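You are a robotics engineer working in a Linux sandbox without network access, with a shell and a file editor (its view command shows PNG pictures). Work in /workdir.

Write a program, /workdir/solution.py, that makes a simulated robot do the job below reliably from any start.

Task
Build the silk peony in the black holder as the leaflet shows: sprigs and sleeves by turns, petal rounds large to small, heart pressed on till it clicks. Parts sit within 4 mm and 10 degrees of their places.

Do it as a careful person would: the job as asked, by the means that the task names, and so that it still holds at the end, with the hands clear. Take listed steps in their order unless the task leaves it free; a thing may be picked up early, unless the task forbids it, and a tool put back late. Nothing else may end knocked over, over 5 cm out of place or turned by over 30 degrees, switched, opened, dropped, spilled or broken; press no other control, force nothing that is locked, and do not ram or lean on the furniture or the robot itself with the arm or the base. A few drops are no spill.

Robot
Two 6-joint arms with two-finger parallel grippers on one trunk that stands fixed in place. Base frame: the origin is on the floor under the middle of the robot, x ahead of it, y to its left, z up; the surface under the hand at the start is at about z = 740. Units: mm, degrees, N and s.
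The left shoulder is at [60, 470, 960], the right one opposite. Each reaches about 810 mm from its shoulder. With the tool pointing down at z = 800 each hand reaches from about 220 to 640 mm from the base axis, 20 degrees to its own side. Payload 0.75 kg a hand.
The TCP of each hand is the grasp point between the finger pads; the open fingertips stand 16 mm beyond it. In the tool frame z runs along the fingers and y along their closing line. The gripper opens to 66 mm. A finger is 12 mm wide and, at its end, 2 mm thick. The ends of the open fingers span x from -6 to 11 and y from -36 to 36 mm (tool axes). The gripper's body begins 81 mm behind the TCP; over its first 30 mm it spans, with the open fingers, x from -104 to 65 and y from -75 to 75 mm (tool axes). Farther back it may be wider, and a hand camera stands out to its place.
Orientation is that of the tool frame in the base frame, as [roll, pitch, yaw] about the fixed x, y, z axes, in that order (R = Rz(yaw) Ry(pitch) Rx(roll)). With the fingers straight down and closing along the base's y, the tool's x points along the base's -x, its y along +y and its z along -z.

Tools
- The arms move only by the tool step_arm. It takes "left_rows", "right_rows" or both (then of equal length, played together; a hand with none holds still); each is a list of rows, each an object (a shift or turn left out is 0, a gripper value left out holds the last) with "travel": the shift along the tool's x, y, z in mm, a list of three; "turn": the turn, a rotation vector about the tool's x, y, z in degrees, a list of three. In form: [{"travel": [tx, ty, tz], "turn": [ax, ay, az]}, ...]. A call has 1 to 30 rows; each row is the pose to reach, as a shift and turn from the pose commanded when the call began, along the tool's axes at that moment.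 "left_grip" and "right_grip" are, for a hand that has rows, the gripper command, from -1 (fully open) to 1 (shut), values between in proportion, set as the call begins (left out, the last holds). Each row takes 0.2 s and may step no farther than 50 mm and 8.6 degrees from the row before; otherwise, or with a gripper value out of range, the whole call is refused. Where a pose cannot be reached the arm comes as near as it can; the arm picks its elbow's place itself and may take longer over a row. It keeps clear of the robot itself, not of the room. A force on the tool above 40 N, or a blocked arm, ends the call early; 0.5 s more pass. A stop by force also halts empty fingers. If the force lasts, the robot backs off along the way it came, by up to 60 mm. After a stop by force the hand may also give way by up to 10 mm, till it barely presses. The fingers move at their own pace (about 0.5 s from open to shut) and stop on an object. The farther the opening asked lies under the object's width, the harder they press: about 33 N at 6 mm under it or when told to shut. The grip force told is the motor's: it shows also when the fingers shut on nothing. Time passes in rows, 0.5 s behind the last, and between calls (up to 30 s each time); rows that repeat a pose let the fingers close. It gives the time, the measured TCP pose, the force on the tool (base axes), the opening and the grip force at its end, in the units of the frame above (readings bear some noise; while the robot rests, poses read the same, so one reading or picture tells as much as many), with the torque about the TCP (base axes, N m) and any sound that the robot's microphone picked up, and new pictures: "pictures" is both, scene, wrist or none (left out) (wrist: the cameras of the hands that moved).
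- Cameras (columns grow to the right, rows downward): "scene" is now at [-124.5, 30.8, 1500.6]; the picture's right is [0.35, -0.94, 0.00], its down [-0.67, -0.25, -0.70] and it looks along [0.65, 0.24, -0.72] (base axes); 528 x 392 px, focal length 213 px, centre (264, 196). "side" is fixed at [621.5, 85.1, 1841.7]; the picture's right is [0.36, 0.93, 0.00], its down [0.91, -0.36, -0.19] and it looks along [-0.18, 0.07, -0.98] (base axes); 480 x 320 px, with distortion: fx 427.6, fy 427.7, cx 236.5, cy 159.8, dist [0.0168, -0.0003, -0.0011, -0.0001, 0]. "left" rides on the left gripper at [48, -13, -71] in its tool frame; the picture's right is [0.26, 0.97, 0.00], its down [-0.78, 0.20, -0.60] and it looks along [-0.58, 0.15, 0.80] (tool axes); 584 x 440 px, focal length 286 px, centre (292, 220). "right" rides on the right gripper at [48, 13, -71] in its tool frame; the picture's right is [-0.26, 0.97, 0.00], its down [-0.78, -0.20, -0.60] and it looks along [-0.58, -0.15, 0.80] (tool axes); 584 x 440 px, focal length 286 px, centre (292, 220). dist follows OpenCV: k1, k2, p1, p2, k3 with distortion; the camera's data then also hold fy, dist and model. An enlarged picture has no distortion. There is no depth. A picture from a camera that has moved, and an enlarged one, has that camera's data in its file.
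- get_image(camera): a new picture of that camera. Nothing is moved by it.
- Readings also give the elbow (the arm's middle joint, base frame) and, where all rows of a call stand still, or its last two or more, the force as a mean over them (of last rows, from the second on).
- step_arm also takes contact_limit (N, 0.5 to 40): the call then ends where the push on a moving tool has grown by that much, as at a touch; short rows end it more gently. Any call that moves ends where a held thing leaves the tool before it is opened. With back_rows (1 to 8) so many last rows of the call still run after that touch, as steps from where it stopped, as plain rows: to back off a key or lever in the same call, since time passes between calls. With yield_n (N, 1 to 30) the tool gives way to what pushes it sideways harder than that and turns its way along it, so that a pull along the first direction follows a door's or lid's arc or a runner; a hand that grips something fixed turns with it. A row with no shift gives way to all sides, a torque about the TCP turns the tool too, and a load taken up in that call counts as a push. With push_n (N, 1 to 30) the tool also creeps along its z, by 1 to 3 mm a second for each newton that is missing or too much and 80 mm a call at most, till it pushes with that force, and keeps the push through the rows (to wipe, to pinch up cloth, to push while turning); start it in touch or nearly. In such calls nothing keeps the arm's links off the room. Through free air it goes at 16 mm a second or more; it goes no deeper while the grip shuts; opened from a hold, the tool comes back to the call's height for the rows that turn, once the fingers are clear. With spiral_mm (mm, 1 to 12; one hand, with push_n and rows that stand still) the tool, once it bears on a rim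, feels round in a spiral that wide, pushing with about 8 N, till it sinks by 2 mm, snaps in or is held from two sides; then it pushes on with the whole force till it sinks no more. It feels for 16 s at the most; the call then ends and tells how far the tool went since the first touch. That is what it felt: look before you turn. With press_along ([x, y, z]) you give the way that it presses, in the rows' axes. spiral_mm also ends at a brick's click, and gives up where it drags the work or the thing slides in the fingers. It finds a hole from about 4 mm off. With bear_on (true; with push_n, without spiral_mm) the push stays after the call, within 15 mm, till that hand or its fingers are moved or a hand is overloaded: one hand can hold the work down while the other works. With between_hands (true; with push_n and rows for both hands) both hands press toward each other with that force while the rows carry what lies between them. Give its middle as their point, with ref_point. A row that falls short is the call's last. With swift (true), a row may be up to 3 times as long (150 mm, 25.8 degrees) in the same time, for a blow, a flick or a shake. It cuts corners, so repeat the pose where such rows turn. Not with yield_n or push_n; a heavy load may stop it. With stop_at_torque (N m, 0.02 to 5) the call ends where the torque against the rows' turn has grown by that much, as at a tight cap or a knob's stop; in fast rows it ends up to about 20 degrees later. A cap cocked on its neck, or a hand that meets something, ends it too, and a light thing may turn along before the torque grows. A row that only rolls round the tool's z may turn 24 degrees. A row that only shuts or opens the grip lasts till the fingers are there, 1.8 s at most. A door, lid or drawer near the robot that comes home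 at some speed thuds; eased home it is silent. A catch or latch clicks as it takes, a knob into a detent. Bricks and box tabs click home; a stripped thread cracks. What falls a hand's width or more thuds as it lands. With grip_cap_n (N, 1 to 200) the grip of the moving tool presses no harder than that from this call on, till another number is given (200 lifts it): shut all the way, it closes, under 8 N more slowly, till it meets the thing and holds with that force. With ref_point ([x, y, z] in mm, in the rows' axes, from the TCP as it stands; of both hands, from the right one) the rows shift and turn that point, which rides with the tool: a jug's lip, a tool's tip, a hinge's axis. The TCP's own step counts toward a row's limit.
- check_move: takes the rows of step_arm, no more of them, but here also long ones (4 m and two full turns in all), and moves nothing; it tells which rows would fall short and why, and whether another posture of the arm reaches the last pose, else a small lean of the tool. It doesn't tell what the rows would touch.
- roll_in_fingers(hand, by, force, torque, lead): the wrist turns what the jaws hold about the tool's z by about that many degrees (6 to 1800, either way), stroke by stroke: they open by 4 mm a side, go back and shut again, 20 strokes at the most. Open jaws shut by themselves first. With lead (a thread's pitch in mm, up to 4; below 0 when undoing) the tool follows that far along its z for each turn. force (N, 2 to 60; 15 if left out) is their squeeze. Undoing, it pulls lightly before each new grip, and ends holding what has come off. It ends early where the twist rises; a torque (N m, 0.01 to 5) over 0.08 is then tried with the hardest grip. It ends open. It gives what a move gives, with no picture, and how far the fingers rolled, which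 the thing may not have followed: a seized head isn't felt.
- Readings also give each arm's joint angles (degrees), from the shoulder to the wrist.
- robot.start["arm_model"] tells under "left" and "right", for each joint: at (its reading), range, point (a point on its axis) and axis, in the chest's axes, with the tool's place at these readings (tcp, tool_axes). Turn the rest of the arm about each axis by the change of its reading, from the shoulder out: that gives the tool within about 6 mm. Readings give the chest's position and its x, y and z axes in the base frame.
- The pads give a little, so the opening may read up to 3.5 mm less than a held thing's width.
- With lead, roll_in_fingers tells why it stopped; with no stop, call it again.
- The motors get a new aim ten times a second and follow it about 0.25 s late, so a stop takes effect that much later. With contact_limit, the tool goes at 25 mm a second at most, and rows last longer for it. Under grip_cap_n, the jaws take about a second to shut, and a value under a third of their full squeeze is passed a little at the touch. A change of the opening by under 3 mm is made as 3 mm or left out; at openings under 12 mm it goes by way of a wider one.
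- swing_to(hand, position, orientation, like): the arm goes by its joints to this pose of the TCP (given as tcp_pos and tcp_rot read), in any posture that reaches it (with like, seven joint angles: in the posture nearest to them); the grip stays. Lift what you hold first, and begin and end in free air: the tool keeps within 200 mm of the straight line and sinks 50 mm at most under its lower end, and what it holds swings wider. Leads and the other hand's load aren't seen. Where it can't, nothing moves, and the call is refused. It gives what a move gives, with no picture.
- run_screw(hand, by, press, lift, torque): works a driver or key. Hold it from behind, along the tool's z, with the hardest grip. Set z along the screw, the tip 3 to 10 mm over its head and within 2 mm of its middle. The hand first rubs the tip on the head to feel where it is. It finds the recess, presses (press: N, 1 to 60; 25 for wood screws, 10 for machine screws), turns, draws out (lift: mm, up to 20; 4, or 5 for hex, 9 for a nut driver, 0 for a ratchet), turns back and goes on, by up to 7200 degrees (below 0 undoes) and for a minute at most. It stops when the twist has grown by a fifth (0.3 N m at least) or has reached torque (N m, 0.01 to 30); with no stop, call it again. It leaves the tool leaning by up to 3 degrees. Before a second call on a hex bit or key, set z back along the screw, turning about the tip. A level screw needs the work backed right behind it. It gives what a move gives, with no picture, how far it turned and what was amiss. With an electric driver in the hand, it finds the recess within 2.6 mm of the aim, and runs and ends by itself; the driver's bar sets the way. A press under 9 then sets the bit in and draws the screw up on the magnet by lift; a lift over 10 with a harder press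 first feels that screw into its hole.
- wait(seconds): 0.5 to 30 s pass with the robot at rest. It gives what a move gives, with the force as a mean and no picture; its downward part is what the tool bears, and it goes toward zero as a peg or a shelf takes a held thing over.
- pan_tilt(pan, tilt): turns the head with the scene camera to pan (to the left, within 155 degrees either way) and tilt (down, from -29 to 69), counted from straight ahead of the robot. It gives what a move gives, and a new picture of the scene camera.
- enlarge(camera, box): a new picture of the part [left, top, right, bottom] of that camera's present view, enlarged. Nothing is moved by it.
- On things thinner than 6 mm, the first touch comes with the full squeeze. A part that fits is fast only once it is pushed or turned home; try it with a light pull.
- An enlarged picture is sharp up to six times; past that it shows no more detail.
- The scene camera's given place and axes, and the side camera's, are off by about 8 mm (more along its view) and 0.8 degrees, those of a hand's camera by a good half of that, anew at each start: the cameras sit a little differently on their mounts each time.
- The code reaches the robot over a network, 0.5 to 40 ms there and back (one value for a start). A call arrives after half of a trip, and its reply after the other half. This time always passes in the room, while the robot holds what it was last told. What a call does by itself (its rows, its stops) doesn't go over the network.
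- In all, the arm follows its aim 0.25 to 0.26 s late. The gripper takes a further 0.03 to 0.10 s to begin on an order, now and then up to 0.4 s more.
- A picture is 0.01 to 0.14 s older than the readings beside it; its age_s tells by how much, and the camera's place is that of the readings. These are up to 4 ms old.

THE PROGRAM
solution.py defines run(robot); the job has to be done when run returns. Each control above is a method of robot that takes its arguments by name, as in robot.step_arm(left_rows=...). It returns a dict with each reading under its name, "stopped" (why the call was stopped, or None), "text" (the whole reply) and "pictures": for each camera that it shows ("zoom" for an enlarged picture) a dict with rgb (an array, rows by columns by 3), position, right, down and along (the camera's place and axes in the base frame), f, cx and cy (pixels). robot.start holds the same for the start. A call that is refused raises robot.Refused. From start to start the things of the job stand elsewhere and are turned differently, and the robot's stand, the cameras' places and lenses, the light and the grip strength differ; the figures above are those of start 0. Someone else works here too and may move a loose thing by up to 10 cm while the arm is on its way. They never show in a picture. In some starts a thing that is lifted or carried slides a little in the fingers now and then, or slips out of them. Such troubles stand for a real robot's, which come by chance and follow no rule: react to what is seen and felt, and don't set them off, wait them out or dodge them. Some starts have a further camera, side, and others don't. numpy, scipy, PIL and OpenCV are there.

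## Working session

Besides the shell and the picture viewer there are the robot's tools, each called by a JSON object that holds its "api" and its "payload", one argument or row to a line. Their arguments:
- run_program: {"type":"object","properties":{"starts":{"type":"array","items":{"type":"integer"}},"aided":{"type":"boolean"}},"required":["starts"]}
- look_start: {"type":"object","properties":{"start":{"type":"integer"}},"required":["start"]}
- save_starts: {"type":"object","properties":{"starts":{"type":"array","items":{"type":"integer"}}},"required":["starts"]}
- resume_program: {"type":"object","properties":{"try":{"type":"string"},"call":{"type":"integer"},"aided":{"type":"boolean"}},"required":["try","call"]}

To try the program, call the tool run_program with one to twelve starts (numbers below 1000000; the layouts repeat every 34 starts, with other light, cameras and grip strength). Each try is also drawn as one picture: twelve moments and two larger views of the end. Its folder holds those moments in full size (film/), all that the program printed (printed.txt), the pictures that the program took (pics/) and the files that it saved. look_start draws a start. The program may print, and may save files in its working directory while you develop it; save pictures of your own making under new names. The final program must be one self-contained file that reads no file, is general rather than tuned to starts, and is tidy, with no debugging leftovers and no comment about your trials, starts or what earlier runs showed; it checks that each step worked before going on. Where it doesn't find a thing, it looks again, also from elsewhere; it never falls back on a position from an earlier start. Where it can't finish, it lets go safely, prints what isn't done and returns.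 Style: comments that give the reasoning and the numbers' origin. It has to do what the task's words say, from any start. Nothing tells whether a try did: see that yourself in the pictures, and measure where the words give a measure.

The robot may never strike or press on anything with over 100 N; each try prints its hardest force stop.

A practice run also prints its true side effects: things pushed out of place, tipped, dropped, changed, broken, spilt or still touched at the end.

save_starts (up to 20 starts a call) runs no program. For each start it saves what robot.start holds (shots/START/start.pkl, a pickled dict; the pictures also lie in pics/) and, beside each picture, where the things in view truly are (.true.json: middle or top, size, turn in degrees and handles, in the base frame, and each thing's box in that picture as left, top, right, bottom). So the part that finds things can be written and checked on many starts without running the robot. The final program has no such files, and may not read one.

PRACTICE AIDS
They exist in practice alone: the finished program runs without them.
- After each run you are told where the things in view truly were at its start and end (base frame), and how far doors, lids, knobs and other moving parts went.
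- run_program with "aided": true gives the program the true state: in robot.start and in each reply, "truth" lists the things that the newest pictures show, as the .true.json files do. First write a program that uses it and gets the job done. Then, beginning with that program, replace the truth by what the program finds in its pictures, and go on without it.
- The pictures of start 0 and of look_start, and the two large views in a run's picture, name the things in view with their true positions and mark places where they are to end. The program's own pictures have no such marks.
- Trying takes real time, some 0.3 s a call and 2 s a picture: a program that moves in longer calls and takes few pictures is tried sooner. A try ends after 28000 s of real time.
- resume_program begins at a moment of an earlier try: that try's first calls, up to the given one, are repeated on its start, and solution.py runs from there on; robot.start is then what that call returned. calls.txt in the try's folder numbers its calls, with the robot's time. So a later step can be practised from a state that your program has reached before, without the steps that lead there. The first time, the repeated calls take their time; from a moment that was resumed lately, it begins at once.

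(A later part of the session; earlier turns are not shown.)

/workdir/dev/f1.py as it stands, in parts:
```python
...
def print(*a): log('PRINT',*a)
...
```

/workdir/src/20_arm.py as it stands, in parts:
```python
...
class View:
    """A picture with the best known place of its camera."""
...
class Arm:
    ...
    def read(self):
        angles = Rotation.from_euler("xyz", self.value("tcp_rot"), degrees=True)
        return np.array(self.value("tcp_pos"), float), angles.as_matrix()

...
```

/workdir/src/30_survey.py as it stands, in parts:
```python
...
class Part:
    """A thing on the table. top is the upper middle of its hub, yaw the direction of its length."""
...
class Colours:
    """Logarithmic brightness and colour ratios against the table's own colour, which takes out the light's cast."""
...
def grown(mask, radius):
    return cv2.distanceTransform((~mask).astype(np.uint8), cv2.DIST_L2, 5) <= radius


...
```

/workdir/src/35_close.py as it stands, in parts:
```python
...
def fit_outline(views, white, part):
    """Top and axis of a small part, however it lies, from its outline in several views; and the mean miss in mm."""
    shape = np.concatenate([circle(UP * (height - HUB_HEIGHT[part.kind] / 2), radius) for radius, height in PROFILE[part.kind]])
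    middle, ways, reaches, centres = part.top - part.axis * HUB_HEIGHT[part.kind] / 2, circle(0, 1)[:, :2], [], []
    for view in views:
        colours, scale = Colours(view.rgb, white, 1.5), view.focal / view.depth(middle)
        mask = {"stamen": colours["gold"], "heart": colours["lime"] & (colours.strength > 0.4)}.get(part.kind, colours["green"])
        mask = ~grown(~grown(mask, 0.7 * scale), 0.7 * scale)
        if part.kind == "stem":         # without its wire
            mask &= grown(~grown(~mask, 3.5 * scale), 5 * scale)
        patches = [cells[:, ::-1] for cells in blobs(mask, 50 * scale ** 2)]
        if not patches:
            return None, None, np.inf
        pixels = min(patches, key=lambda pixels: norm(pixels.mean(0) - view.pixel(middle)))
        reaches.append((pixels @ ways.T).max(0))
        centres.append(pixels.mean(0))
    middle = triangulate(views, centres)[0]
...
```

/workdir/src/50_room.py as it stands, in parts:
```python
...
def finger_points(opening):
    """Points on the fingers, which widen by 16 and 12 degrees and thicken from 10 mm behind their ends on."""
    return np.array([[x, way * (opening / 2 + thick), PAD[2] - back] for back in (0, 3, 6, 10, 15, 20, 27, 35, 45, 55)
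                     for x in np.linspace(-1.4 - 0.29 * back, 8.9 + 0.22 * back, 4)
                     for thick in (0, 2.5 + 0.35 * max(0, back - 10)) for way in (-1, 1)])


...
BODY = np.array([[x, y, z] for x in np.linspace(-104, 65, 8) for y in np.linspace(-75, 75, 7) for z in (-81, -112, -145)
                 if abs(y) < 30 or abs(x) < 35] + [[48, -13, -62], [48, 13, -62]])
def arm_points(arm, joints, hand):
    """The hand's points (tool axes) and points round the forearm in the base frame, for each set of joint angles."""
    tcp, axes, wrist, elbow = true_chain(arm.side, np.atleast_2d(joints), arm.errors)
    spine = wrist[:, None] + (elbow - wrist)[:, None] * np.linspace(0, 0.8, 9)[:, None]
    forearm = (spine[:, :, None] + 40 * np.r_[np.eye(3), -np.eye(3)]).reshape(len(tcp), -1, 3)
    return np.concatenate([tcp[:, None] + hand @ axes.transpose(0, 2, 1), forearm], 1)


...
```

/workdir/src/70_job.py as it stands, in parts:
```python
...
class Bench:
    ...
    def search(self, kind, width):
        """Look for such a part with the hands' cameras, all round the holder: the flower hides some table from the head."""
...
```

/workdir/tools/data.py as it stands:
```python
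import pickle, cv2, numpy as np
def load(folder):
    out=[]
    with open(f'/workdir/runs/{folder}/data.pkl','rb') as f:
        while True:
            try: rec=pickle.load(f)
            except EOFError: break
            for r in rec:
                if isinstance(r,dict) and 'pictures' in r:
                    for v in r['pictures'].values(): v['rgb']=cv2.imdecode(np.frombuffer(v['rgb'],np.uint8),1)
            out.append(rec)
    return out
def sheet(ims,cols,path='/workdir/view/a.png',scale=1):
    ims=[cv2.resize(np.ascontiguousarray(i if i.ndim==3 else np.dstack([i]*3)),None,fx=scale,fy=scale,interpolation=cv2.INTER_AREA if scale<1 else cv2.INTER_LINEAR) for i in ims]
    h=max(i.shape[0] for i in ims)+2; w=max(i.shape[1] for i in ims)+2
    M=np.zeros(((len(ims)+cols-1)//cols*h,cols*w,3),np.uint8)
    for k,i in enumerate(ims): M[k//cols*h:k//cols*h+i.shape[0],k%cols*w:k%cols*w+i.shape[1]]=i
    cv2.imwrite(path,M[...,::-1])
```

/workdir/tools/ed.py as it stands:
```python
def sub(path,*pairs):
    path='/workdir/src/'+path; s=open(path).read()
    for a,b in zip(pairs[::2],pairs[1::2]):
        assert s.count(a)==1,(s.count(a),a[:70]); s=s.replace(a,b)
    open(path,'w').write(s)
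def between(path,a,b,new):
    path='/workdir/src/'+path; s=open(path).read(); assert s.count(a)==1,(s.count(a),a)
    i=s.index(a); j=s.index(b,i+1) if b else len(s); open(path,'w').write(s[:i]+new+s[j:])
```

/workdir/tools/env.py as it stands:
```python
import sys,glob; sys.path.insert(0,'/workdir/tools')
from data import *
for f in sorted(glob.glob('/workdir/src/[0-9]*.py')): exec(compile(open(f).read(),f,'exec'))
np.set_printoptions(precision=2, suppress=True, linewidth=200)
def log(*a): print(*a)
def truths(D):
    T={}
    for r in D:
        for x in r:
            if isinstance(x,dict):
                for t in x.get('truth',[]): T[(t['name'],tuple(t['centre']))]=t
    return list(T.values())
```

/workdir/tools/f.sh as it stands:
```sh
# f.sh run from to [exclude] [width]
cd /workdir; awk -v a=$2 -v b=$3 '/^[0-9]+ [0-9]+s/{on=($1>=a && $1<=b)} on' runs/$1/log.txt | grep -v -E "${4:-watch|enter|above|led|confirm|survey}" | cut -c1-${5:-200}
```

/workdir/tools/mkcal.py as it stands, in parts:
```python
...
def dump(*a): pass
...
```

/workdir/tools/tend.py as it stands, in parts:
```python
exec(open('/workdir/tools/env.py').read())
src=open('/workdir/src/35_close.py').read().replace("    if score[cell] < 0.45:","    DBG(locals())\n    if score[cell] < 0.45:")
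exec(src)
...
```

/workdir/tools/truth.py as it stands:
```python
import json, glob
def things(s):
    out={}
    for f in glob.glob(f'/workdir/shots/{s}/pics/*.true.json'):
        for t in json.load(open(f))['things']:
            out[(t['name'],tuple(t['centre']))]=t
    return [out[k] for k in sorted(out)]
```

View /workdir/view/a.png

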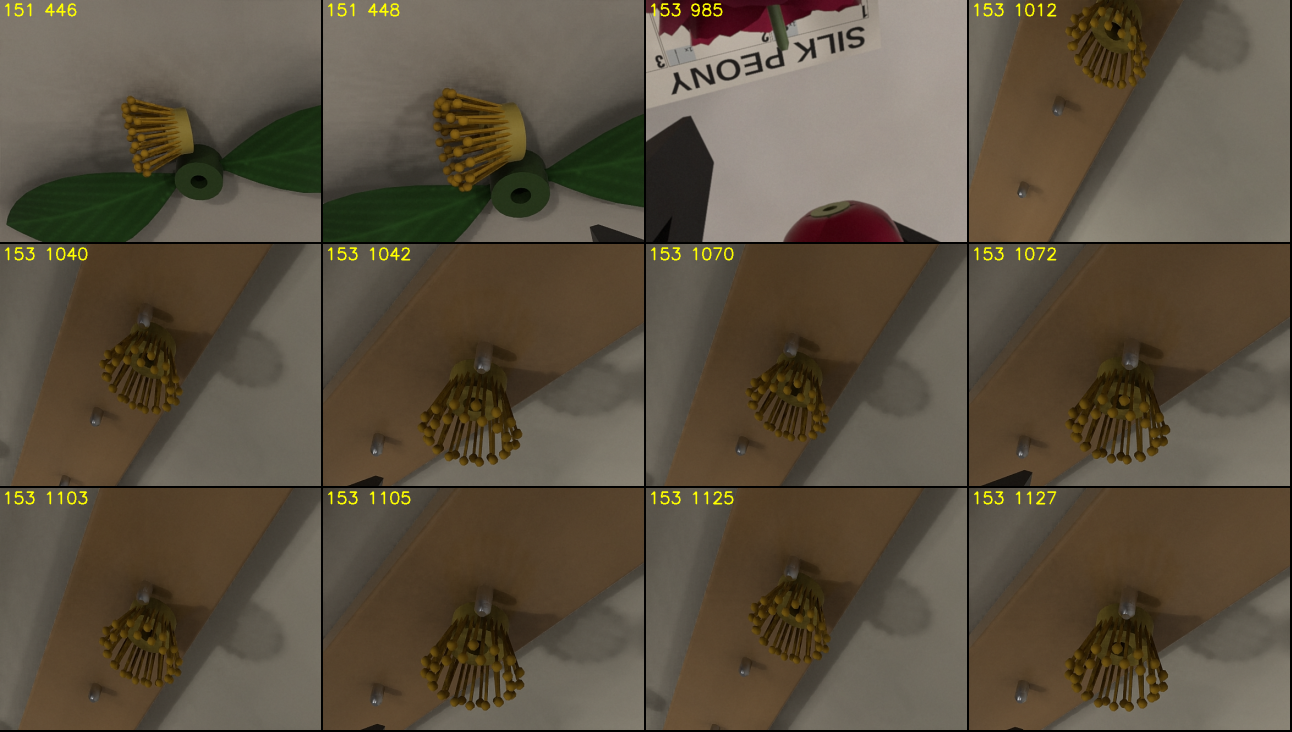

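```bash
cd /workdir; cat > tools/views.py <<'E'
def views_of(run):
    D=load(run)
    pic={r[1]:list(r[3]['pictures'].values())[0] for r in D if r[0] in('enlarge','get_image')}
    return {r[1]:(View(pic[r[1]],r[3],r[4]),r[5]) for r in D if r[0]=='view' and r[1] in pic}
E
cat > /tmp/t6.py <<'E'
exec(open('/workdir/tools/env.py').read()); exec(open('/workdir/tools/views.py').read())
import pickle,re
cases=[]
for f in sorted(glob.glob('/workdir/runs/05[015]*/log.txt')):
    L=[(int(l.split()[0]),l) for l in open(f) if re.search(' outline (stamen|heart) \[',l)]
    if not L: continue
    V=views_of(f.split('/')[3])
    for n,l in L:
        ks=sorted(k for k in V if k<=n)[-2:]
        top=np.array(re.findall(r'\[(.*?)\]',l)[0].split(),float)
        cases.append((f.split('/')[3],n,l.split()[3],top,[V[k][0] for k in ks],V[ks[0]][1],l))
pickle.dump([(a,b,c,d,[(v.rgb,v.focal,v.centre,v.place,v.axes) for v in e],w,l) for a,b,c,d,e,w,l in cases],open('/workdir/cal/outlines.pkl','wb'))
ims=[]
for run,n,kind,top,vs,w,l in cases:
    if run=='055_start153' and n in(1042,1105):
        for v in vs:
            c=Colours(v.rgb,w,1.5); ims+=[v.rgb,np.uint8(c['gold']*255),np.uint8(np.clip((c.hue+100)*5,0,255)),np.uint8(np.clip(c.strength*150,0,255))]
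sheet(ims,4,scale=0.55)
print([(r[-3:],k[:2],round(float(l.split()[-1]),2)) for r,n,k,t,v,w,l in cases])
E
python3 -W ignore /tmp/t6.py
```

```text
[('t68', 'he', 0.17), ('t68', 'st', 0.23), ('t68', 'st', 0.16), ('t68', 'st', 0.1), ('t68', 'he', 0.2), ('t68', 'he', 0.19), ('t70', 'he', 0.34), ('t70', 'st', 0.75), ('t70', 'st', 0.34), ('t70', 'st', 0.07), ('t70', 'he', 0.61), ('t89', 'st', 0.11), ('t89', 'st', 0.15), ('t90', 'st', 0.12), ('t90', 'he', 0.23), ('t90', 'he', 0.16), ('103', 'st', 0.07), ('103', 'st', 0.06), ('103', 'he', 0.13), ('103', 'he', 0.14), ('105', 'st', 0.07), ('105', 'he', 0.15), ('106', 'st', 0.07), ('106', 'st', 0.07), ('106', 'he', 0.15), ('106', 'he', 0.14), ('110', 'st', 0.07), ('110', 'st', 0.08), ('110', 'he', 0.13), ('110', 'he', 0.15), ('111', 'st', 0.17), ('111', 'st', 0.41), ('111', 'st', 0.09), ('111', 'he', 0.14), ('111', 'he', 0.14), ('116', 'st', 0.08), ('116', 'st', 0.06), ('116', 'he', 0.14), ('116', 'he', 0.16), ('122', 'st', 0.05), ('122', 'he', 0.17), ('122', 'he', 0.15), ('122', 'he', 0.13), ('127', 'st', 0.07), ('127', 'st', 0.08), ('127', 'he', 0.15), ('127', 'he', 0.16), ('130', 'st', 0.08), ('130', 'he', 0.15), ('130', 'he', 0.13), ('130', 'he', 0.13), ('130', 'he', 0.14), ('130', 'he', 0.11), ('130', 'he', 0.13), ('133', 'st', 0.08), ('133', 'st', 0.06), ('133', 'he', 0.14), ('133', 'he', 0.11), ('136', 'he', 0.14), ('136', 'st', 0.09), ('138', 'st', 0.08), ('138', 'st', 0.06), ('138', 'he', 0.13), ('141', 'st', 0.08), ('141', 'st', 0.07), ('141', 'he', 0.14), ('142', 'st', 0.06), ('142', 'st', 0.06), ('142', 'he', 0.15), ('142', 'he', 0.15), ('143', 'st', 0.07), ('143', 'st', 0.07), ('143', 'he', 0.14), ('143', 'he', 0.15), ('146', 'st', 0.07), ('146', 'st', 0.06), ('146', 'he', 0.14), ('147', 'st', 0.07), ('147', 'he', 0.13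), ('147', 'he', 0.14), ('148', 'st', 0.25), ('148', 'st', 0.3), ('148', 'st', 0.13), ('148', 'he', 0.12), ('151', 'st', 0.11), ('151', 'st', 0.11), ('151', 'st', 0.1), ('151', 'st', 0.16), ('151', 'st', 0.11), ('151', 'st', 0.15), ('151', 'st', 0.11), ('151', 'st', 0.11), ('151', 'st', 0.11), ('152', 'st', 0.05), ('152', 'he', 0.26), ('152', 'he', 0.15), ('153', 'st', 0.72), ('153', 'st', 0.71), ('153', 'st', 0.71), ('153', 'st', 0.66), ('153', 'st', 0.67), ('153', 'st', 0.64), ('153', 'he', 0.16), ('153', 'he', 0.13)]
```

View /workdir/view/a.png

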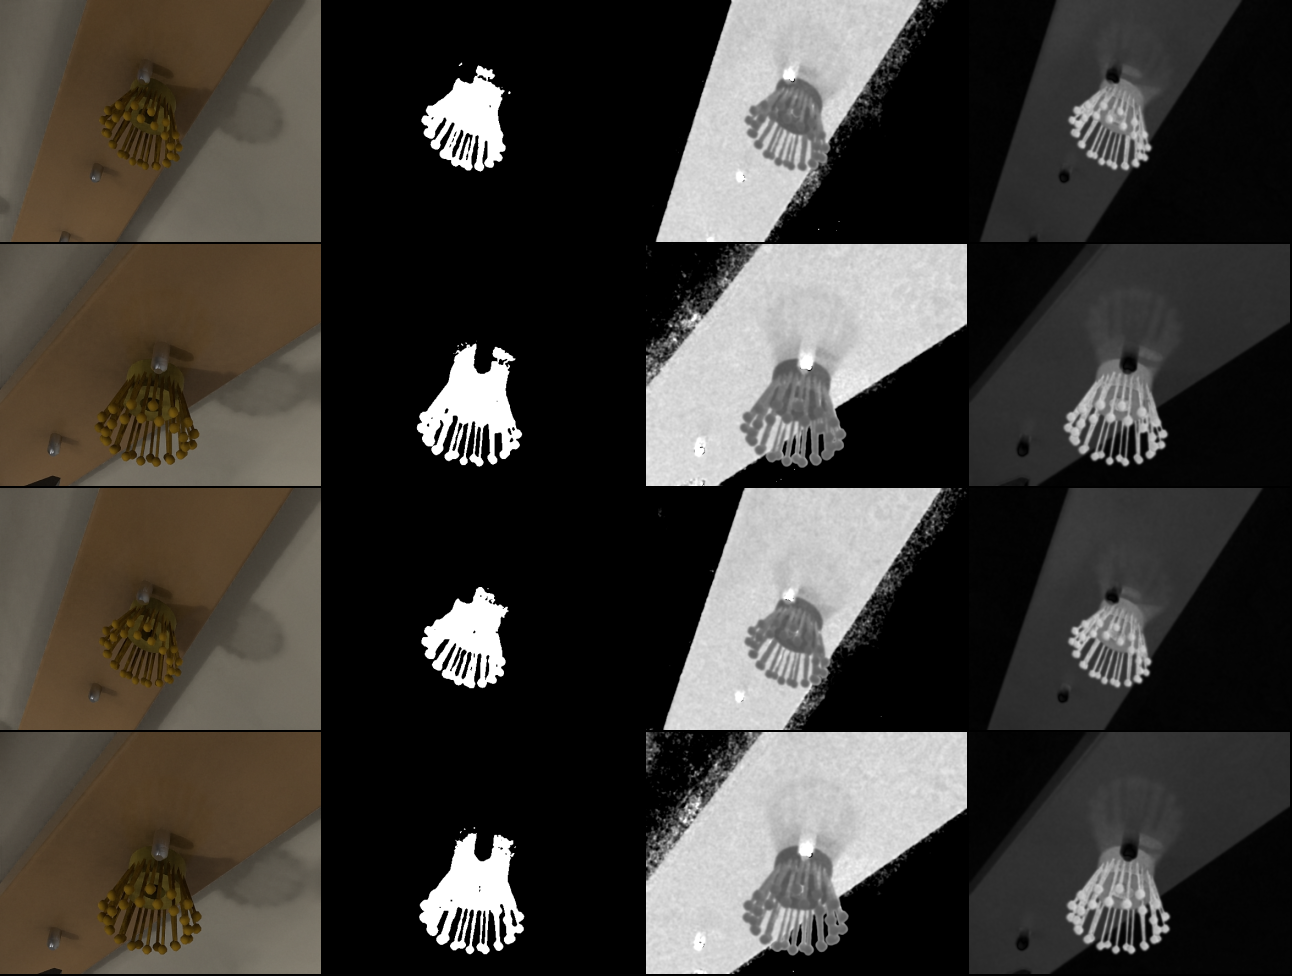

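```bash
cd /workdir; python3 - <<'E'
exec(open('/workdir/tools/ed.py').read())
sub('35_close.py','''        mask = ~grown(~grown(mask, 0.7 * scale), 0.7 * scale)
''','''        if part.kind == "stamen" and mask.any():        # without its paler reflection in varnished wood
            mask &= colours.strength > SHARE * np.percentile(colours.strength[mask], 90)
        mask = ~grown(~grown(mask, 0.7 * scale), 0.7 * scale)
''')
E
cat > /tmp/t7.py <<'E'
exec(open('/workdir/tools/env.py').read())
import pickle
for run,n,kind,top,vs,w,l in pickle.load(open('/workdir/cal/outlines.pkl','rb')):
    if kind!='stamen': continue
    views=[]
    for rgb,f,c,p,a in vs:
        v=View(dict(rgb=rgb,f=f,cx=c[0]+.5,cy=c[1]+.5),p,a); views.append(v)
    out=[]
    for SHARE in (0,0.45,0.55,0.65):
        t,a,m=fit_outline(views,w,Part('stamen',top)); out.append((round(t[2],1),round(a[2],2),round(m,2)))
    out=np.array(out)
    if out[:,2].max()>0.14: print(run,n,out.tolist())
E
python3 -W ignore /tmp/t7.py
```

```text
050_start68 295 [[758.2, 0.97, 0.08], [757.9, 0.97, 0.1], [757.3, 0.97, 0.16], [752.6, 0.98, 0.29]]
050_start68 1167 [[748.8, 1.0, 0.07], [748.0, 1.0, 0.07], [746.5, 1.0, 0.16], [743.8, 0.98, 0.26]]
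050_start68 1193 [[748.9, 1.0, 0.08], [748.2, 1.0, 0.08], [746.6, 0.99, 0.18], [744.7, 0.99, 0.25]]
050_start70 1102 [[749.2, 1.0, 0.09], [748.6, 1.0, 0.1], [747.8, 1.0, 0.13], [744.6, 0.97, 0.29]]
050_start70 1120 [[747.6, 1.0, 0.06], [747.0, 1.0, 0.07], [746.1, 1.0, 0.11], [742.8, 0.97, 0.31]]
050_start70 1144 [[748.5, 1.0, 0.07], [747.9, 1.0, 0.06], [747.2, 1.0, 0.1], [743.5, 0.97, 0.31]]
050_start89 74 [[748.2, 1.0, 0.07], [747.6, 1.0, 0.07], [746.6, 1.0, 0.11], [743.8, 0.98, 0.32]]
050_start89 124 [[748.5, 1.0, 0.07], [747.8, 1.0, 0.07], [746.9, 1.0, 0.09], [743.5, 0.99, 0.5]]
050_start90 1088 [[747.1, 1.0, 0.07], [746.4, 1.0, 0.08], [745.3, 1.0, 0.13], [742.4, 0.98, 0.42]]
051_start103 1030 [[748.7, 1.0, 0.07], [747.9, 1.0, 0.08], [746.9, 1.0, 0.1], [743.7, 0.98, 0.23]]
051_start103 1054 [[748.6, 1.0, 0.06], [747.7, 1.0, 0.07], [746.3, 1.0, 0.2], [743.3, 0.99, 0.3]]
051_start105 990 [[747.3, 1.0, 0.07], [746.8, 1.0, 0.07], [745.9, 1.0, 0.16], [745.9, -0.64, 0.53]]
051_start106 1213 [[748.8, 1.0, 0.07], [747.8, 1.0, 0.08], [746.2, 1.0, 0.28], [741.3, 0.66, 0.63]]
051_start106 1237 [[748.9, 1.0, 0.07], [748.1, 1.0, 0.08], [747.3, 1.0, 0.12], [746.7, -0.72, 0.41]]
051_start110 1072 [[748.8, 1.0, 0.07], [748.0, 1.0, 0.07], [746.9, 1.0, 0.1], [743.5, 0.98, 0.23]]
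051_start110 1106 [[748.5, 1.0, 0.08], [747.8, 1.0, 0.08], [746.3, 1.0, 0.14], [742.6, 0.99, 0.72]]
051_start111 1241 [[748.2, 0.18, 0.17], [745.2, 0.52, 0.2], [739.0, 0.45, 0.47], [734.4, 0.36, 0.52]]
051_start111 1246 [[741.8, -0.51, 0.41], [740.6, -0.51, 0.39], [739.0, -0.5, 0.41], [727.7, 0.3, 0.42]]
051_start111 1271 [[748.8, 0.36, 0.09], [747.5, 0.35, 0.09], [743.0, 0.37, 0.25], [736.9, 0.11, 0.42]]
051_start116 1167 [[748.1, 1.0, 0.08], [747.4, 1.0, 0.08], [746.3, 1.0, 0.12], [742.3, 0.98, 0.42]]
051_start116 1191 [[747.5, 1.0, 0.06], [746.9, 1.0, 0.08], [745.9, 1.0, 0.16], [742.5, 0.97, 0.38]]
051_start122 1011 [[747.9, 1.0, 0.05], [747.4, 1.0, 0.07], [746.6, 0.98, 0.26], [744.7, -0.71, 0.45]]
051_start127 74 [[748.0, 1.0, 0.07], [747.3, 1.0, 0.08], [745.3, 1.0, 0.23], [741.8, 0.98, 0.58]]
051_start127 1148 [[748.5, 1.0, 0.08], [747.9, 1.0, 0.08], [747.1, 1.0, 0.12], [743.2, 0.98, 0.39]]
051_start130 1038 [[748.5, 1.0, 0.08], [747.8, 1.0, 0.08], [746.9, 1.0, 0.15], [745.8, -0.72, 0.39]]
051_start133 1047 [[749.3, 1.0, 0.08], [748.6, 1.0, 0.08], [746.7, 1.0, 0.24], [746.9, -0.72, 0.44]]
051_start133 1177 [[748.5, 1.0, 0.06], [747.8, 1.0, 0.12], [746.2, 1.0, 0.22], [746.0, -0.71, 0.48]]
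055_start136 291 [[758.5, 0.97, 0.09], [758.3, 0.97, 0.11], [757.8, 0.97, 0.15], [752.4, 0.99, 0.31]]
055_start138 1161 [[748.3, 1.0, 0.08], [747.5, 1.0, 0.09], [746.6, 1.0, 0.11], [743.1, 0.97, 0.27]]
055_start138 1188 [[747.8, 1.0, 0.06], [747.2, 1.0, 0.07], [746.3, 1.0, 0.16], [745.2, -0.69, 0.48]]
055_start141 1039 [[748.5, 1.0, 0.08], [747.6, 1.0, 0.09], [745.4, 0.99, 0.2], [742.6, 0.47, 0.85]]
055_start141 1065 [[749.1, 1.0, 0.07], [748.4, 1.0, 0.08], [747.3, 1.0, 0.11], [744.2, 0.98, 0.25]]
055_start142 74 [[748.6, 1.0, 0.06], [747.9, 1.0, 0.07], [746.6, 1.0, 0.15], [744.2, 0.99, 0.31]]
055_start142 1071 [[747.7, 1.0, 0.06], [747.0, 1.0, 0.07], [746.0, 0.99, 0.18], [742.3, 0.96, 0.41]]
055_start143 100 [[748.9, 1.0, 0.07], [747.9, 1.0, 0.08], [745.4, 1.0, 0.25], [742.3, 0.55, 0.54]]
055_start143 1243 [[748.2, 1.0, 0.07], [747.3, 1.0, 0.08], [746.3, 1.0, 0.12], [741.9, 0.99, 0.52]]
055_start146 1078 [[748.5, 1.0, 0.07], [747.8, 1.0, 0.07], [747.0, 1.0, 0.1], [743.2, 0.96, 0.36]]
055_start146 1113 [[748.1, 1.0, 0.06], [747.3, 1.0, 0.16], [746.5, 1.0, 0.2], [743.5, 0.97, 0.37]]
055_start147 1226 [[747.2, 1.0, 0.07], [745.5, 1.0, 0.22], [744.5, 1.0, 0.3], [741.1, 0.78, 0.62]]
055_start148 1049 [[749.9, 0.47, 0.25], [748.1, 0.45, 0.16], [746.4, 0.43, 0.16], [735.8, 0.22, 0.39]]
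055_start148 1056 [[752.8, 0.21, 0.3], [751.3, 0.27, 0.27], [749.4, 0.29, 0.27], [733.5, 0.31, 0.49]]
055_start148 1083 [[748.5, 0.14, 0.13], [746.8, 0.15, 0.16], [743.7, 0.21, 0.4], [732.9, 0.32, 0.46]]
055_start151 74 [[749.2, 0.37, 0.11], [748.5, 0.36, 0.12], [746.6, 0.36, 0.15], [737.5, 0.22, 0.46]]
055_start151 448 [[749.2, 0.37, 0.11], [748.7, 0.36, 0.12], [746.6, 0.36, 0.16], [738.0, 0.2, 0.45]]
055_start151 468 [[749.3, 0.35, 0.1], [748.7, 0.34, 0.11], [746.9, 0.34, 0.14], [739.8, 0.18, 0.42]]
055_start151 488 [[748.0, 0.43, 0.16], [747.2, 0.43, 0.16], [745.1, 0.42, 0.2], [736.4, 0.28, 0.5]]
055_start151 508 [[749.1, 0.36, 0.11], [748.4, 0.36, 0.12], [746.7, 0.35, 0.13], [738.2, 0.2, 0.45]]
055_start151 528 [[748.4, 0.43, 0.15], [747.5, 0.44, 0.16], [745.1, 0.43, 0.18], [736.3, 0.28, 0.49]]
055_start151 548 [[749.2, 0.36, 0.11], [748.4, 0.36, 0.12], [746.7, 0.35, 0.13], [738.2, 0.21, 0.46]]
055_start151 568 [[748.7, 0.36, 0.11], [748.1, 0.36, 0.12], [746.3, 0.35, 0.12], [737.7, 0.21, 0.45]]
055_start151 588 [[749.0, 0.37, 0.11], [748.4, 0.36, 0.12], [746.7, 0.34, 0.15], [737.7, 0.21, 0.46]]
055_start152 1108 [[748.2, 1.0, 0.05], [747.6, 1.0, 0.06], [746.7, 1.0, 0.24], [748.8, -0.69, 0.43]]
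055_start153 1014 [[763.0, 0.98, 0.72], [757.6, 1.0, 0.32], [756.3, 0.99, 0.2], [754.5, 0.98, 0.25]]
055_start153 1042 [[763.4, 1.0, 0.7], [757.6, 1.0, 0.16], [756.6, 1.0, 0.08], [754.2, 0.98, 0.27]]
055_start153 1072 [[763.7, 1.0, 0.71], [757.9, 1.0, 0.22], [756.4, 1.0, 0.09], [754.4, 0.98, 0.27]]
055_start153 1105 [[763.5, 1.0, 0.68], [759.5, 1.0, 0.46], [756.4, 1.0, 0.09], [753.8, 0.97, 0.31]]
055_start153 1127 [[762.6, 1.0, 0.67], [758.1, 1.0, 0.35], [756.3, 1.0, 0.09], [752.7, 0.96, 0.34]]
055_start153 1149 [[763.4, 1.0, 0.63], [760.1, 1.0, 0.53], [756.4, 1.0, 0.09], [754.2, 0.98, 0.25]]
```

```bash
cd /workdir; sed -i 's/SHARE \* np.percentile/0.53 * np.percentile/' src/35_close.py; cat tools/dry.py; python3 -W ignore tools/mkcal.py 055_start149 055_start151 055_start136 2>&1 | cut -c1-200; grep -h "sight" runs/055_start149/log.txt | cut -c1-110
```

```text
# dry.py layouts...: the whole plan on a perfect robot
exec(open('/workdir/tools/env.py').read())
import pickle,time,os,traceback
VERB=os.environ.get('V')
LOG=[]
def log(*a):
    LOG.append(a)
    if VERB and a[0] in('relocate','blocked','TROUBLE','gripped','watch'): print('  ',*a)
def dump(*a): pass
class Rec: n=0
class Mock:
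    Refused=KeyError
    def __init__(s,start): s.start=start; s.r=dict(start,text='heard: snap',stopped=None); s.width=13; s.calls=0
    def set(s,side,p,a):
        q=inverse(side,p,a,np.delete(s.r[side+'_joint angles'],2))
        s.r=dict(s.r); s.r[side+'_tcp_pos']=p; s.r[side+'_tcp_rot']=Rotation.from_matrix(a).as_euler('xyz',degrees=True); s.r[side+'_joint angles']=np.insert(q,2,0)
    def step_arm(s,**k):
        s.calls+=1
        for side in('left','right'):
            if side+'_rows' in k:
                p=np.array(s.r[side+'_tcp_pos']); a=Rotation.from_euler('xyz',s.r[side+'_tcp_rot'],degrees=True).as_matrix(); row=k[side+'_rows'][-1]
                s.set(side,p+a@row['travel'],a@turn(row['turn']))
                if side+'_grip' in k: s.r[side+'_gripper_width']=(1-k[side+'_grip'])*33 or s.width
        return s.r
    def swing_to(s,hand,position,orientation,like):
        s.set(hand,np.array(position),Rotation.from_euler('xyz',orientation,degrees=True).as_matrix()); return s.r
Arm.look=lambda *a:None
class Dry(Florist):
    def press(s,*a): pass
    def inspect(s,arm,part,views):
        if hasattr(part,'lie'):
            part.axis=part.lie; part.top=at_height(part.top,TABLE+HUB_RADIUS[part.kind])+part.axis*HUB_HEIGHT[part.kind]/2; del part.lie
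    def take(s,arm,part,grasp):
        s.robot.width=grasp.width; s.takes+=1; s.tilts.append(grasp.tilt); return super().take(arm,part,grasp)
    def sight(s):
        s.right.set_opening(66)
        for j in s.watch_poses(): s.travel(s.right,j)
        return s.mouth()
    def confirm(s):
        for arm in s.arms: s.park(arm)
    def scene_views(s): s.confirm()
    def survey(s,v): pass
def dry(n):
    global B
    parts,room,start=pickle.load(open(f'/workdir/states/{n}.pkl','rb')); LOG.clear()
    B=Dry(Mock(start)); B.takes=0; B.tilts=[]; B.confirm(); B.parts,B.room=parts,room; t=time.time(); out='ok'
    try:
        while B.done<len(STEPS): B.attempt(B.step)
    except Trouble as e: out=f'FAIL at {B.done}: {e}'
    print(n,out,'takes',B.takes,'draws',sum(a[0]=='draw' for a in LOG),'blocked',sorted({str(a[1])[:5] for a in LOG if a[0]=='blocked'}),'troubles',[str(a[1]) for a in LOG if a[0]=='TROUBLE'][:1],'tilt>33:',sum(t>33 for t in B.tilts),f'{time.time()-t:.0f}s',flush=True)
if __name__=='__main__':
    for n in sys.argv[1:]: dry(n)
055_start149 [] median 3.1 [(np.float64(3.8), 'round'), (np.float64(3.9), 'round')] feet [-1.88  0.44  0.01] [-2.27  1.24 -0.27]
055_start151 [] median 5.0 [(np.float64(7.5), 'round'), (np.float64(7.5), 'round')] feet [ 1.85 -0.31 -1.23] [ 0.9   1.11 -0.81]
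055_start136 [] median 5.0 [(np.float64(6.9), 'sprig'), (np.float64(7.0), 'sleeve')] feet [-0.4   2.38 -1.02] [-1.51  0.03  1.23]
117 190s sight stem mouth [-0.34  0.25  0.06] 0.04 end [ 0.43  1.07 -0.26] 0.13
198 299s sight sprig mouth [-0.05 -0.04  0.31] 0.03 end [ 1.35 -1.26  1.63] 0.08
249 371s sight sleeve mouth [0.15 0.01 0.27] 0.09 end [ 0.6  -0.32  0.82] 0.07
332 485s sight sprig mouth [-0.16 -0.21  0.06] 0.11 end [-0.75  0.06  0.66] 0.1
392 564s sight sleeve mouth [-0.03  0.34  0.17] 0.23 end [ 1.02 -0.88  0.56] 0.03
470 673s sight sprig mouth [ 0.15 -0.17  0.19] 0.13 end [0.55 0.22 0.84] 0.01
553 783s sight sleeve mouth [ 0.01 -0.13  0.16] 0.11 end [ 1.62 -1.46  1.27] 0.05
612 861s sight calyx mouth [0.01 0.08 0.29] 0.19 end [-0.37  0.53  0.83] 0.01
666 934s sight 122 mm petal round mouth [-4.74  4.78  0.08] 0.21 end [ 1.52 -1.47  0.2 ] 0.04
719 1006s sight 112 mm petal round mouth [-1.37 -0.61  0.2 ] 0.27 end [ 2.6  -2.05  0.56] 0.04
773 1080s sight 98 mm petal round mouth [-0.6   0.23 -0.1 ] 0.04 end [ 0.84 -0.55  0.45] 0.21
823 1149s sight 84 mm petal round mouth [0.28 0.31 0.16] 0.04 end [ 1.07 -0.76  0.29] 0.03
905 1266s sight 70 mm petal round mouth [-0.85 -0.19  0.06] 0.0 end [-0.64  0.51  0.33] 0.03
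```

```bash
cd /workdir; grep -h "would meet" runs/*/log.txt | wc -l; grep "would meet" runs/05*/log.txt | awk '{print $1}' | tr '\n' ' '; cat > /tmp/t8.py <<'E'
exec(open('/workdir/tools/env.py').read())
import pickle
class A:
    def __init__(s,side): s.side=side; s.errors=np.zeros(18)
for run,a,b in (('055_start136',345,360),('055_start146',345,357),('055_start153',300,312)):
    f=open(f'/workdir/runs/{run}/data.pkl','rb')
    while True:
        r=pickle.load(f)
        if r[0]!='step_arm': continue
        if r[1]>b: break
        if r[1]>=a:
            R=r[3]; P=[arm_points(A(s),np.delete(R[s+'_joint angles'],2),np.r_[BODY,finger_points(R[s+'_gripper_width'])])[0] for s in('left','right')]
            d,i=cKDTree(P[1]).query(P[0]); k=d.argmin()
            print(run[-3:],r[1],round(R['left_tcp_pos'][2]),round(d.min()),k,i[k],len(BODY),len(P[0]),'SHORT' if 'out of reach' in R['text'] else '')
E
python3 /tmp/t8.py; sh tools/f.sh 055_start143 128 185 'enter|above|led|confirm' 260
```

```text
10
runs/055_start136/log.txt:356 runs/055_start136/log.txt:357 runs/055_start136/log.txt:358 runs/055_start136/log.txt:359 runs/055_start146/log.txt:353 runs/055_start146/log.txt:354 runs/055_start146/log.txt:355 runs/055_start146/log.txt:356 runs/055_start153/log.txt:310 runs/055_start153/log.txt:311 136 345 1014 25 99 126 110 324 
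136 346 1014 24 99 126 110 324 
136 347 1013 24 99 110 110 324 
136 348 1011 23 99 110 110 324 
136 349 1008 21 99 110 110 324 
136 350 1006 19 99 110 110 324 
136 351 994 17 99 110 110 324 
136 352 982 16 99 122 110 324 
136 353 970 12 104 191 110 324 
136 354 958 7 104 175 110 324 
136 355 949 8 104 183 110 324 
136 356 949 7 104 183 110 324 SHORT
136 357 949 7 104 183 110 324 SHORT
136 358 948 7 104 183 110 324 SHORT
136 359 948 7 104 183 110 324 SHORT
136 360 947 6 104 183 110 324 
146 345 1000 28 105 111 110 324 
146 346 1000 30 105 111 110 324 
146 347 999 30 105 111 110 324 
146 348 986 25 100 110 110 324 
146 349 978 17 100 110 110 324 
146 350 971 12 106 111 110 324 
146 351 964 8 106 111 110 324 
146 352 953 7 101 174 110 324 
146 353 952 7 101 174 110 324 SHORT
146 354 952 7 101 174 110 324 SHORT
146 355 952 7 101 174 110 324 SHORT
146 356 951 7 101 174 110 324 SHORT
146 357 950 7 101 174 110 324 
153 300 1006 29 99 127 110 324 
153 301 1003 27 99 111 110 324 
153 302 1000 25 99 111 110 324 
153 303 991 19 99 111 110 324 
153 304 982 15 100 175 110 324 
153 305 969 5 100 159 110 324 
153 306 966 2 100 143 110 324 
153 307 958 2 100 135 110 324 
153 308 946 3 70 174 110 324 
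153 309 934 2 70 166 110 324 
153 310 931 2 92 159 110 324 SHORT
153 311 930 2 92 159 110 324 SHORT
153 312 928 1 70 170 110 324 
133 203s down [-0.77  0.27  0.02] [-0.35 -0.03  0.3 ] [3.  4.5 4.  3.2 4.  3.6 3.5]
134 205s gripped 56 mm petal round 53.2 -61.761456358630106 30 [-0.51 -0.   -0.86] [15.48 -0.   24.16]
135 207s TROUBLE the left arm stopped short: stopped in row 4 (left hand): the held thing left the tool; the commanded pose is now the measured one
139 211s travel left [-11.8  -30.66 115.47  -0.12  81.93   0.14] 1
148 216s survey [('42 mm petal round', [473.0, -63.0, 748.0]), ('122 mm petal round', [633.0, 335.0, 748.0]), ('112 mm petal round', [406.0, 199.0, 748.0]), ('98 mm petal round', [363.0, 362.0, 748.0]), ('70 mm petal round', [583.0, -52.0, 748.0]), ('84 mm pet
148 216s travel left [ 41.04  36.14  78.41  30.77  47.08 -67.34] 1
152 226s TROUBLE the right hand finds no place to watch from
155 228s travel left [-11.8  -30.66 115.47  -0.12  81.93   0.14] 1
164 233s survey [('42 mm petal round', [473.0, -62.0, 748.0]), ('112 mm petal round', [406.0, 199.0, 748.0]), ('122 mm petal round', [634.0, 335.0, 748.0]), ('98 mm petal round', [363.0, 362.0, 748.0]), ('70 mm petal round', [583.0, -52.0, 748.0]), ('84 mm pet
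164 233s travel left [58.65 33.42 95.92  4.7  17.   -5.83] 1
174 249s down [ 0.9  -0.36  1.73] [-0.55 -0.04 -0.28] [3.6 5.1 4.9 4.4 4.8 4.4 4.3 4.8 2.3]
175 250s opened 66 66.0
176 252s blocked 56 mm petal round
176 252s relocate 56 mm petal round left [352.   -3.  747.5] [460.  285.  747.5] -28.311466652306088
177 254s travel left [53.34 29.96 85.63  1.6  43.12 -4.42] 1
181 258s inspect 56 mm petal round [351.6   -8.43 747.29] [-0.4  -5.43 -0.21] 0.132799872674016
```

```bash
cd /workdir; wc -l src/*.py; cat src/20_arm.py
```

```text
  112 src/10_base.py
  207 src/20_arm.py
  268 src/30_survey.py
  120 src/35_close.py
   80 src/40_calibrate.py
  169 src/50_room.py
  351 src/70_job.py
  364 src/80_flower.py
   26 src/dev_head.py
 1697 total


# ------------------------------------------------------------------ pictures

class View:
    """A picture with the best known place of its camera."""

    def __init__(self, picture, place, axes):
        self.covered, self.joints = None, 0     # of a hand's camera: mask of the fingers, and the arm's joint angles
        self.rgb, self.focal = picture["rgb"], picture["f"]
        self.centre = np.array([picture["cx"], picture["cy"]]) - 0.5     # pixel middles count from 0
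        self.place, self.axes = place, axes
        self.size = np.array(self.rgb.shape[1::-1])

    def depth(self, points):
        return (points - self.place) @ self.axes[:, 2]

    def pixel(self, points):
        local = (np.asarray(points, float) - self.place) @ self.axes
        return self.centre + self.focal * local[..., :2] / np.maximum(local[..., 2:], 1.0)

    def ray(self, pixel):
        flat = (np.asarray(pixel, float) - self.centre) / self.focal
        return unit(np.concatenate([flat, np.ones_like(flat[..., :1])], -1) @ self.axes.T)

    def on_level(self, pixel, z):
        ray = self.ray(pixel)
        return self.place + ray * ((z - self.place[2]) / ray[..., 2:])

    def clear(self, pixel):
        return 1 if self.covered is None else 1 - cv2.remap(self.covered.astype(np.uint8), pixel, None, cv2.INTER_NEAREST)

    def shows(self, points, margin=0):
        pixel = self.pixel(points)
        return ((pixel >= margin) & (pixel <= self.size - 1 - margin)).all(-1)


def told_pose(picture):
    axes = np.array([picture["right"], picture["down"], picture["along"]], float).T
    return np.array(picture["position"], float), Rotation.from_matrix(axes).as_matrix()


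def enlarge_box(view, point, width):
    """A box of the picture's own shape round point, about width mm wide there; six times is the sharp limit."""
    half = view.size / 2 * np.clip(width * view.focal / view.depth(point) / view.size[0], 1 / 6, 1)
    middle = np.clip(view.pixel(point), half, view.size - half)
    return [int(round(v)) for v in np.r_[middle - half, middle + half]]


# ---------------------------------------------------------------------- arms

def true_chain(side, joints, errors):
    """forward() with the arm's errors: six joint offsets, then the shift and the turn of its foot."""
    tcp, axes, wrist, elbow = forward(side, joints + errors[:6])
    foot, shoulder = turn(errors[9:12]), SHOULDER[side]
    tcp, wrist, elbow = ((point - shoulder) @ foot.T + shoulder + errors[6:9] for point in (tcp, wrist, elbow))
    return tcp, foot @ axes, wrist, elbow


class Link:
    """The robot, its last reply that had readings, and whether a click has been heard."""

    def __init__(self, robot):
        self.robot, self.reply, self.clicked = robot, robot.start, False

    def move(self, control, **arguments):
        self.reply = getattr(self.robot, control)(**arguments)
        self.clicked |= bool(re.search("heard:.*(snap|click)", self.reply["text"]))
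        return self.reply


class Arm:
    """One arm. Poses in and out are true ones; errors (see calibrate) leads from the readings to them."""

    def __init__(self, link, side):
        self.link, self.robot, self.side = link, link.robot, side
        self.errors = np.zeros(18)          # 12 for true_chain, then the shift and turn of the camera on the hand
        self.command = self.read()          # rows count from the commanded pose, so it is followed here
        self.load = np.zeros((0, 3))        # points on what the hand holds, in tool axes
        self.white = self.covered = self.corners = None     # see calibrate
        tcp, axes = self.command
        place, camera = told_pose(self.robot.start["pictures"][side])
        self.mount = axes.T @ (place - tcp), axes.T @ camera

    def value(self, name):
        return self.link.reply[f"{self.side}_{name}"]

    def read(self):
        angles = Rotation.from_euler("xyz", self.value("tcp_rot"), degrees=True)
        return np.array(self.value("tcp_pos"), float), angles.as_matrix()

    def joints(self, pose=None):
        """Joint angles of a read pose, which is told more finely than the angles are."""
        return inverse(self.side, *(pose or self.read()), np.delete(self.value("joint angles"), 2))

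    def pose(self):
        return true_chain(self.side, self.joints(), self.errors)[:2]

    def point(self, offset):
        tcp, axes = self.pose()
        return tcp + axes @ offset

    def outward(self, point):
        return heading(azimuth_of(point - SHOULDER[self.side]))

    def opening(self):
        return self.value("gripper_width")

    def solve(self, tcp, axes):
        """The joint readings for a true pose; None if it is out of reach or the wrist would be nearly straight."""
        foot, shoulder = turn(self.errors[9:12]), SHOULDER[self.side]
        tcp = foot.T @ (tcp - self.errors[6:9] - shoulder) + shoulder
        joints = inverse(self.side, tcp, foot.T @ axes) - self.errors[:6]
        return joints if (joints > JOINT_LOW).all() and (joints < JOINT_HIGH).all() and joints[4] > 12 else None

    def camera_on_hand(self, errors):
        return self.mount[0] + errors[12:15], turn(errors[15:18]) @ self.mount[1]

    def camera(self, joints, errors=None):
        errors = self.errors if errors is None else errors
        (tcp, axes), (place, turned) = true_chain(self.side, joints, errors)[:2], self.camera_on_hand(errors)
        return tcp + axes @ place, axes @ turned

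    def sees(self, joints, points, margin=2):
        """Whether the camera would show all the points in that posture, so many pixels off its fingers and its edge."""
        picture, fingers = self.robot.start["pictures"][self.side], finger_points(self.opening())
        view, hand = View(picture, *self.camera(joints)), View(picture, *self.camera_on_hand(self.errors))
        outlines = [cv2.convexHull(hand.pixel(fingers[way * fingers[:, 1] > 0]).astype(np.float32)) for way in (-1, 1)]
        return view.shows(points, margin).all() and all(cv2.pointPolygonTest(outline, pixel.tolist(), True) < -margin
                                                        for outline in outlines for pixel in view.pixel(points))

    def view(self, picture):
        place, camera = told_pose(picture)
        axes = camera @ self.mount[1].T
        joints = self.joints((place - axes @ self.mount[0], axes))
        view = View(picture, *self.camera(joints))
        view.joints = joints
        return view

    def look(self, point=None, width=None):
        """A new picture of the hand's camera; with point and width, enlarged to that many mm round the point."""
        if point is None:
            return self.view(self.robot.get_image(camera=self.side)["pictures"][self.side])
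        whole = View(self.robot.start["pictures"][self.side], *self.camera(self.joints()))
        return self.view(self.robot.enlarge(camera=self.side, box=enlarge_box(whole, point, width))["pictures"]["zoom"])

    def play(self, poses, grip=None, **options):
        """Command these read poses, one a row."""
        for first in range(0, len(poses), 30):
            (tcp, axes), rows = self.command, poses[first:first + 30]
            options[f"{self.side}_rows"] = [{"travel": (axes.T @ (p - tcp)).tolist(), "turn": turn_of(axes.T @ a).tolist()} for p, a in rows]
            if grip is not None:
                options[f"{self.side}_grip"] = grip
            reply = self.link.move("step_arm", **options)
            short = re.search(r"out of reach[^:]*: row ([\d, ]+)", reply["text"])
            if short: log("SHORT", len(rows), re.search(r"out of reach.*", reply["text"])[0])
            if reply["stopped"] or short and str(len(rows)) in re.findall(r"\d+", short[1]):
                self.command = self.read()
                raise Trouble(f"the {self.side} arm stopped short: {reply['stopped'] or 'out of reach'}")
            self.command = rows[-1]

    def settle(self):
        """After a stop the commanded pose is known only roughly; a move to an absolute pose makes it exact again."""
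        tcp, axes = self.read()
        self.link.move("swing_to", hand=self.side, position=(tcp + 5 * UP).tolist(), orientation=self.value("tcp_rot"),
                       like=self.value("joint angles"))
        self.command = tcp + 5 * UP, axes

    def follow(self, corners, pace=40):
        """Go straight in joint space through the corners, at most pace mm and 7 degrees a row, easing in and out."""
        corners = np.array([self.joints(self.command), *corners])
        fine = np.concatenate([np.linspace(a, b, 40) for a, b in zip(corners, corners[1:])])
        tcp, axes = forward(self.side, fine)[:2]
        steps = np.maximum(norm(np.diff(tcp, axis=0)) / pace, norm(turn_of(axes[:-1].transpose(0, 2, 1) @ axes[1:])) / 7)
        along = np.r_[0, np.cumsum(steps)]
        speeds = np.r_[0.3, 0.6, np.ones(int(max(0, np.ceil(along[-1] - 1.9)))), 0.6, 0.3, 0.1]
        marks = np.cumsum(speeds) / speeds.sum() * along[-1]
        rows = np.stack([np.interp(marks, along, column) for column in fine.T], -1)
        self.play(list(zip(*forward(self.side, rows)[:2])))

    def shift(self, travel, rotation=(0, 0, 0), pace=10, **options):
        """Move the command by a shift and a turn (base axes), never to where the elbow would be straight."""
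        tcp, axes = self.command
        travel, rotation = np.asarray(travel, float), np.asarray(rotation, float)
        count = int(max(1, np.ceil(norm(travel) / pace), np.ceil(norm(rotation) / 5)))
        poses = []
        for part in np.arange(1, count + 1) / count:
            place, turned = tcp + travel * part, turn(rotation * part) @ axes
            wrist = place - HAND * turned[:, 2] - SHOULDER[self.side]
            poses.append((place - unit(wrist) * max(0, norm(wrist) - 605), turned))
        self.play(poses, **options)

    def leave(self, travel):
        """Move by travel from where the tool is, whatever lead the command has built up."""
        self.shift(travel + (self.read()[0] - self.command[0]) * UP, pace=14)

    def set_opening(self, width, **options):
        self.play([self.command], grip=1 - width / 33, **options)

    def approach(self, offset, point, axes=None, **options):
        """Shift the command by what the tool point offset still lacks to point; the joints' lag carries over."""
        tcp, now = self.pose()
        axes = now if axes is None else axes
        self.shift(point - tcp - axes @ offset, turn_of(axes @ now.T), **options)
        return point - self.point(offset)
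```

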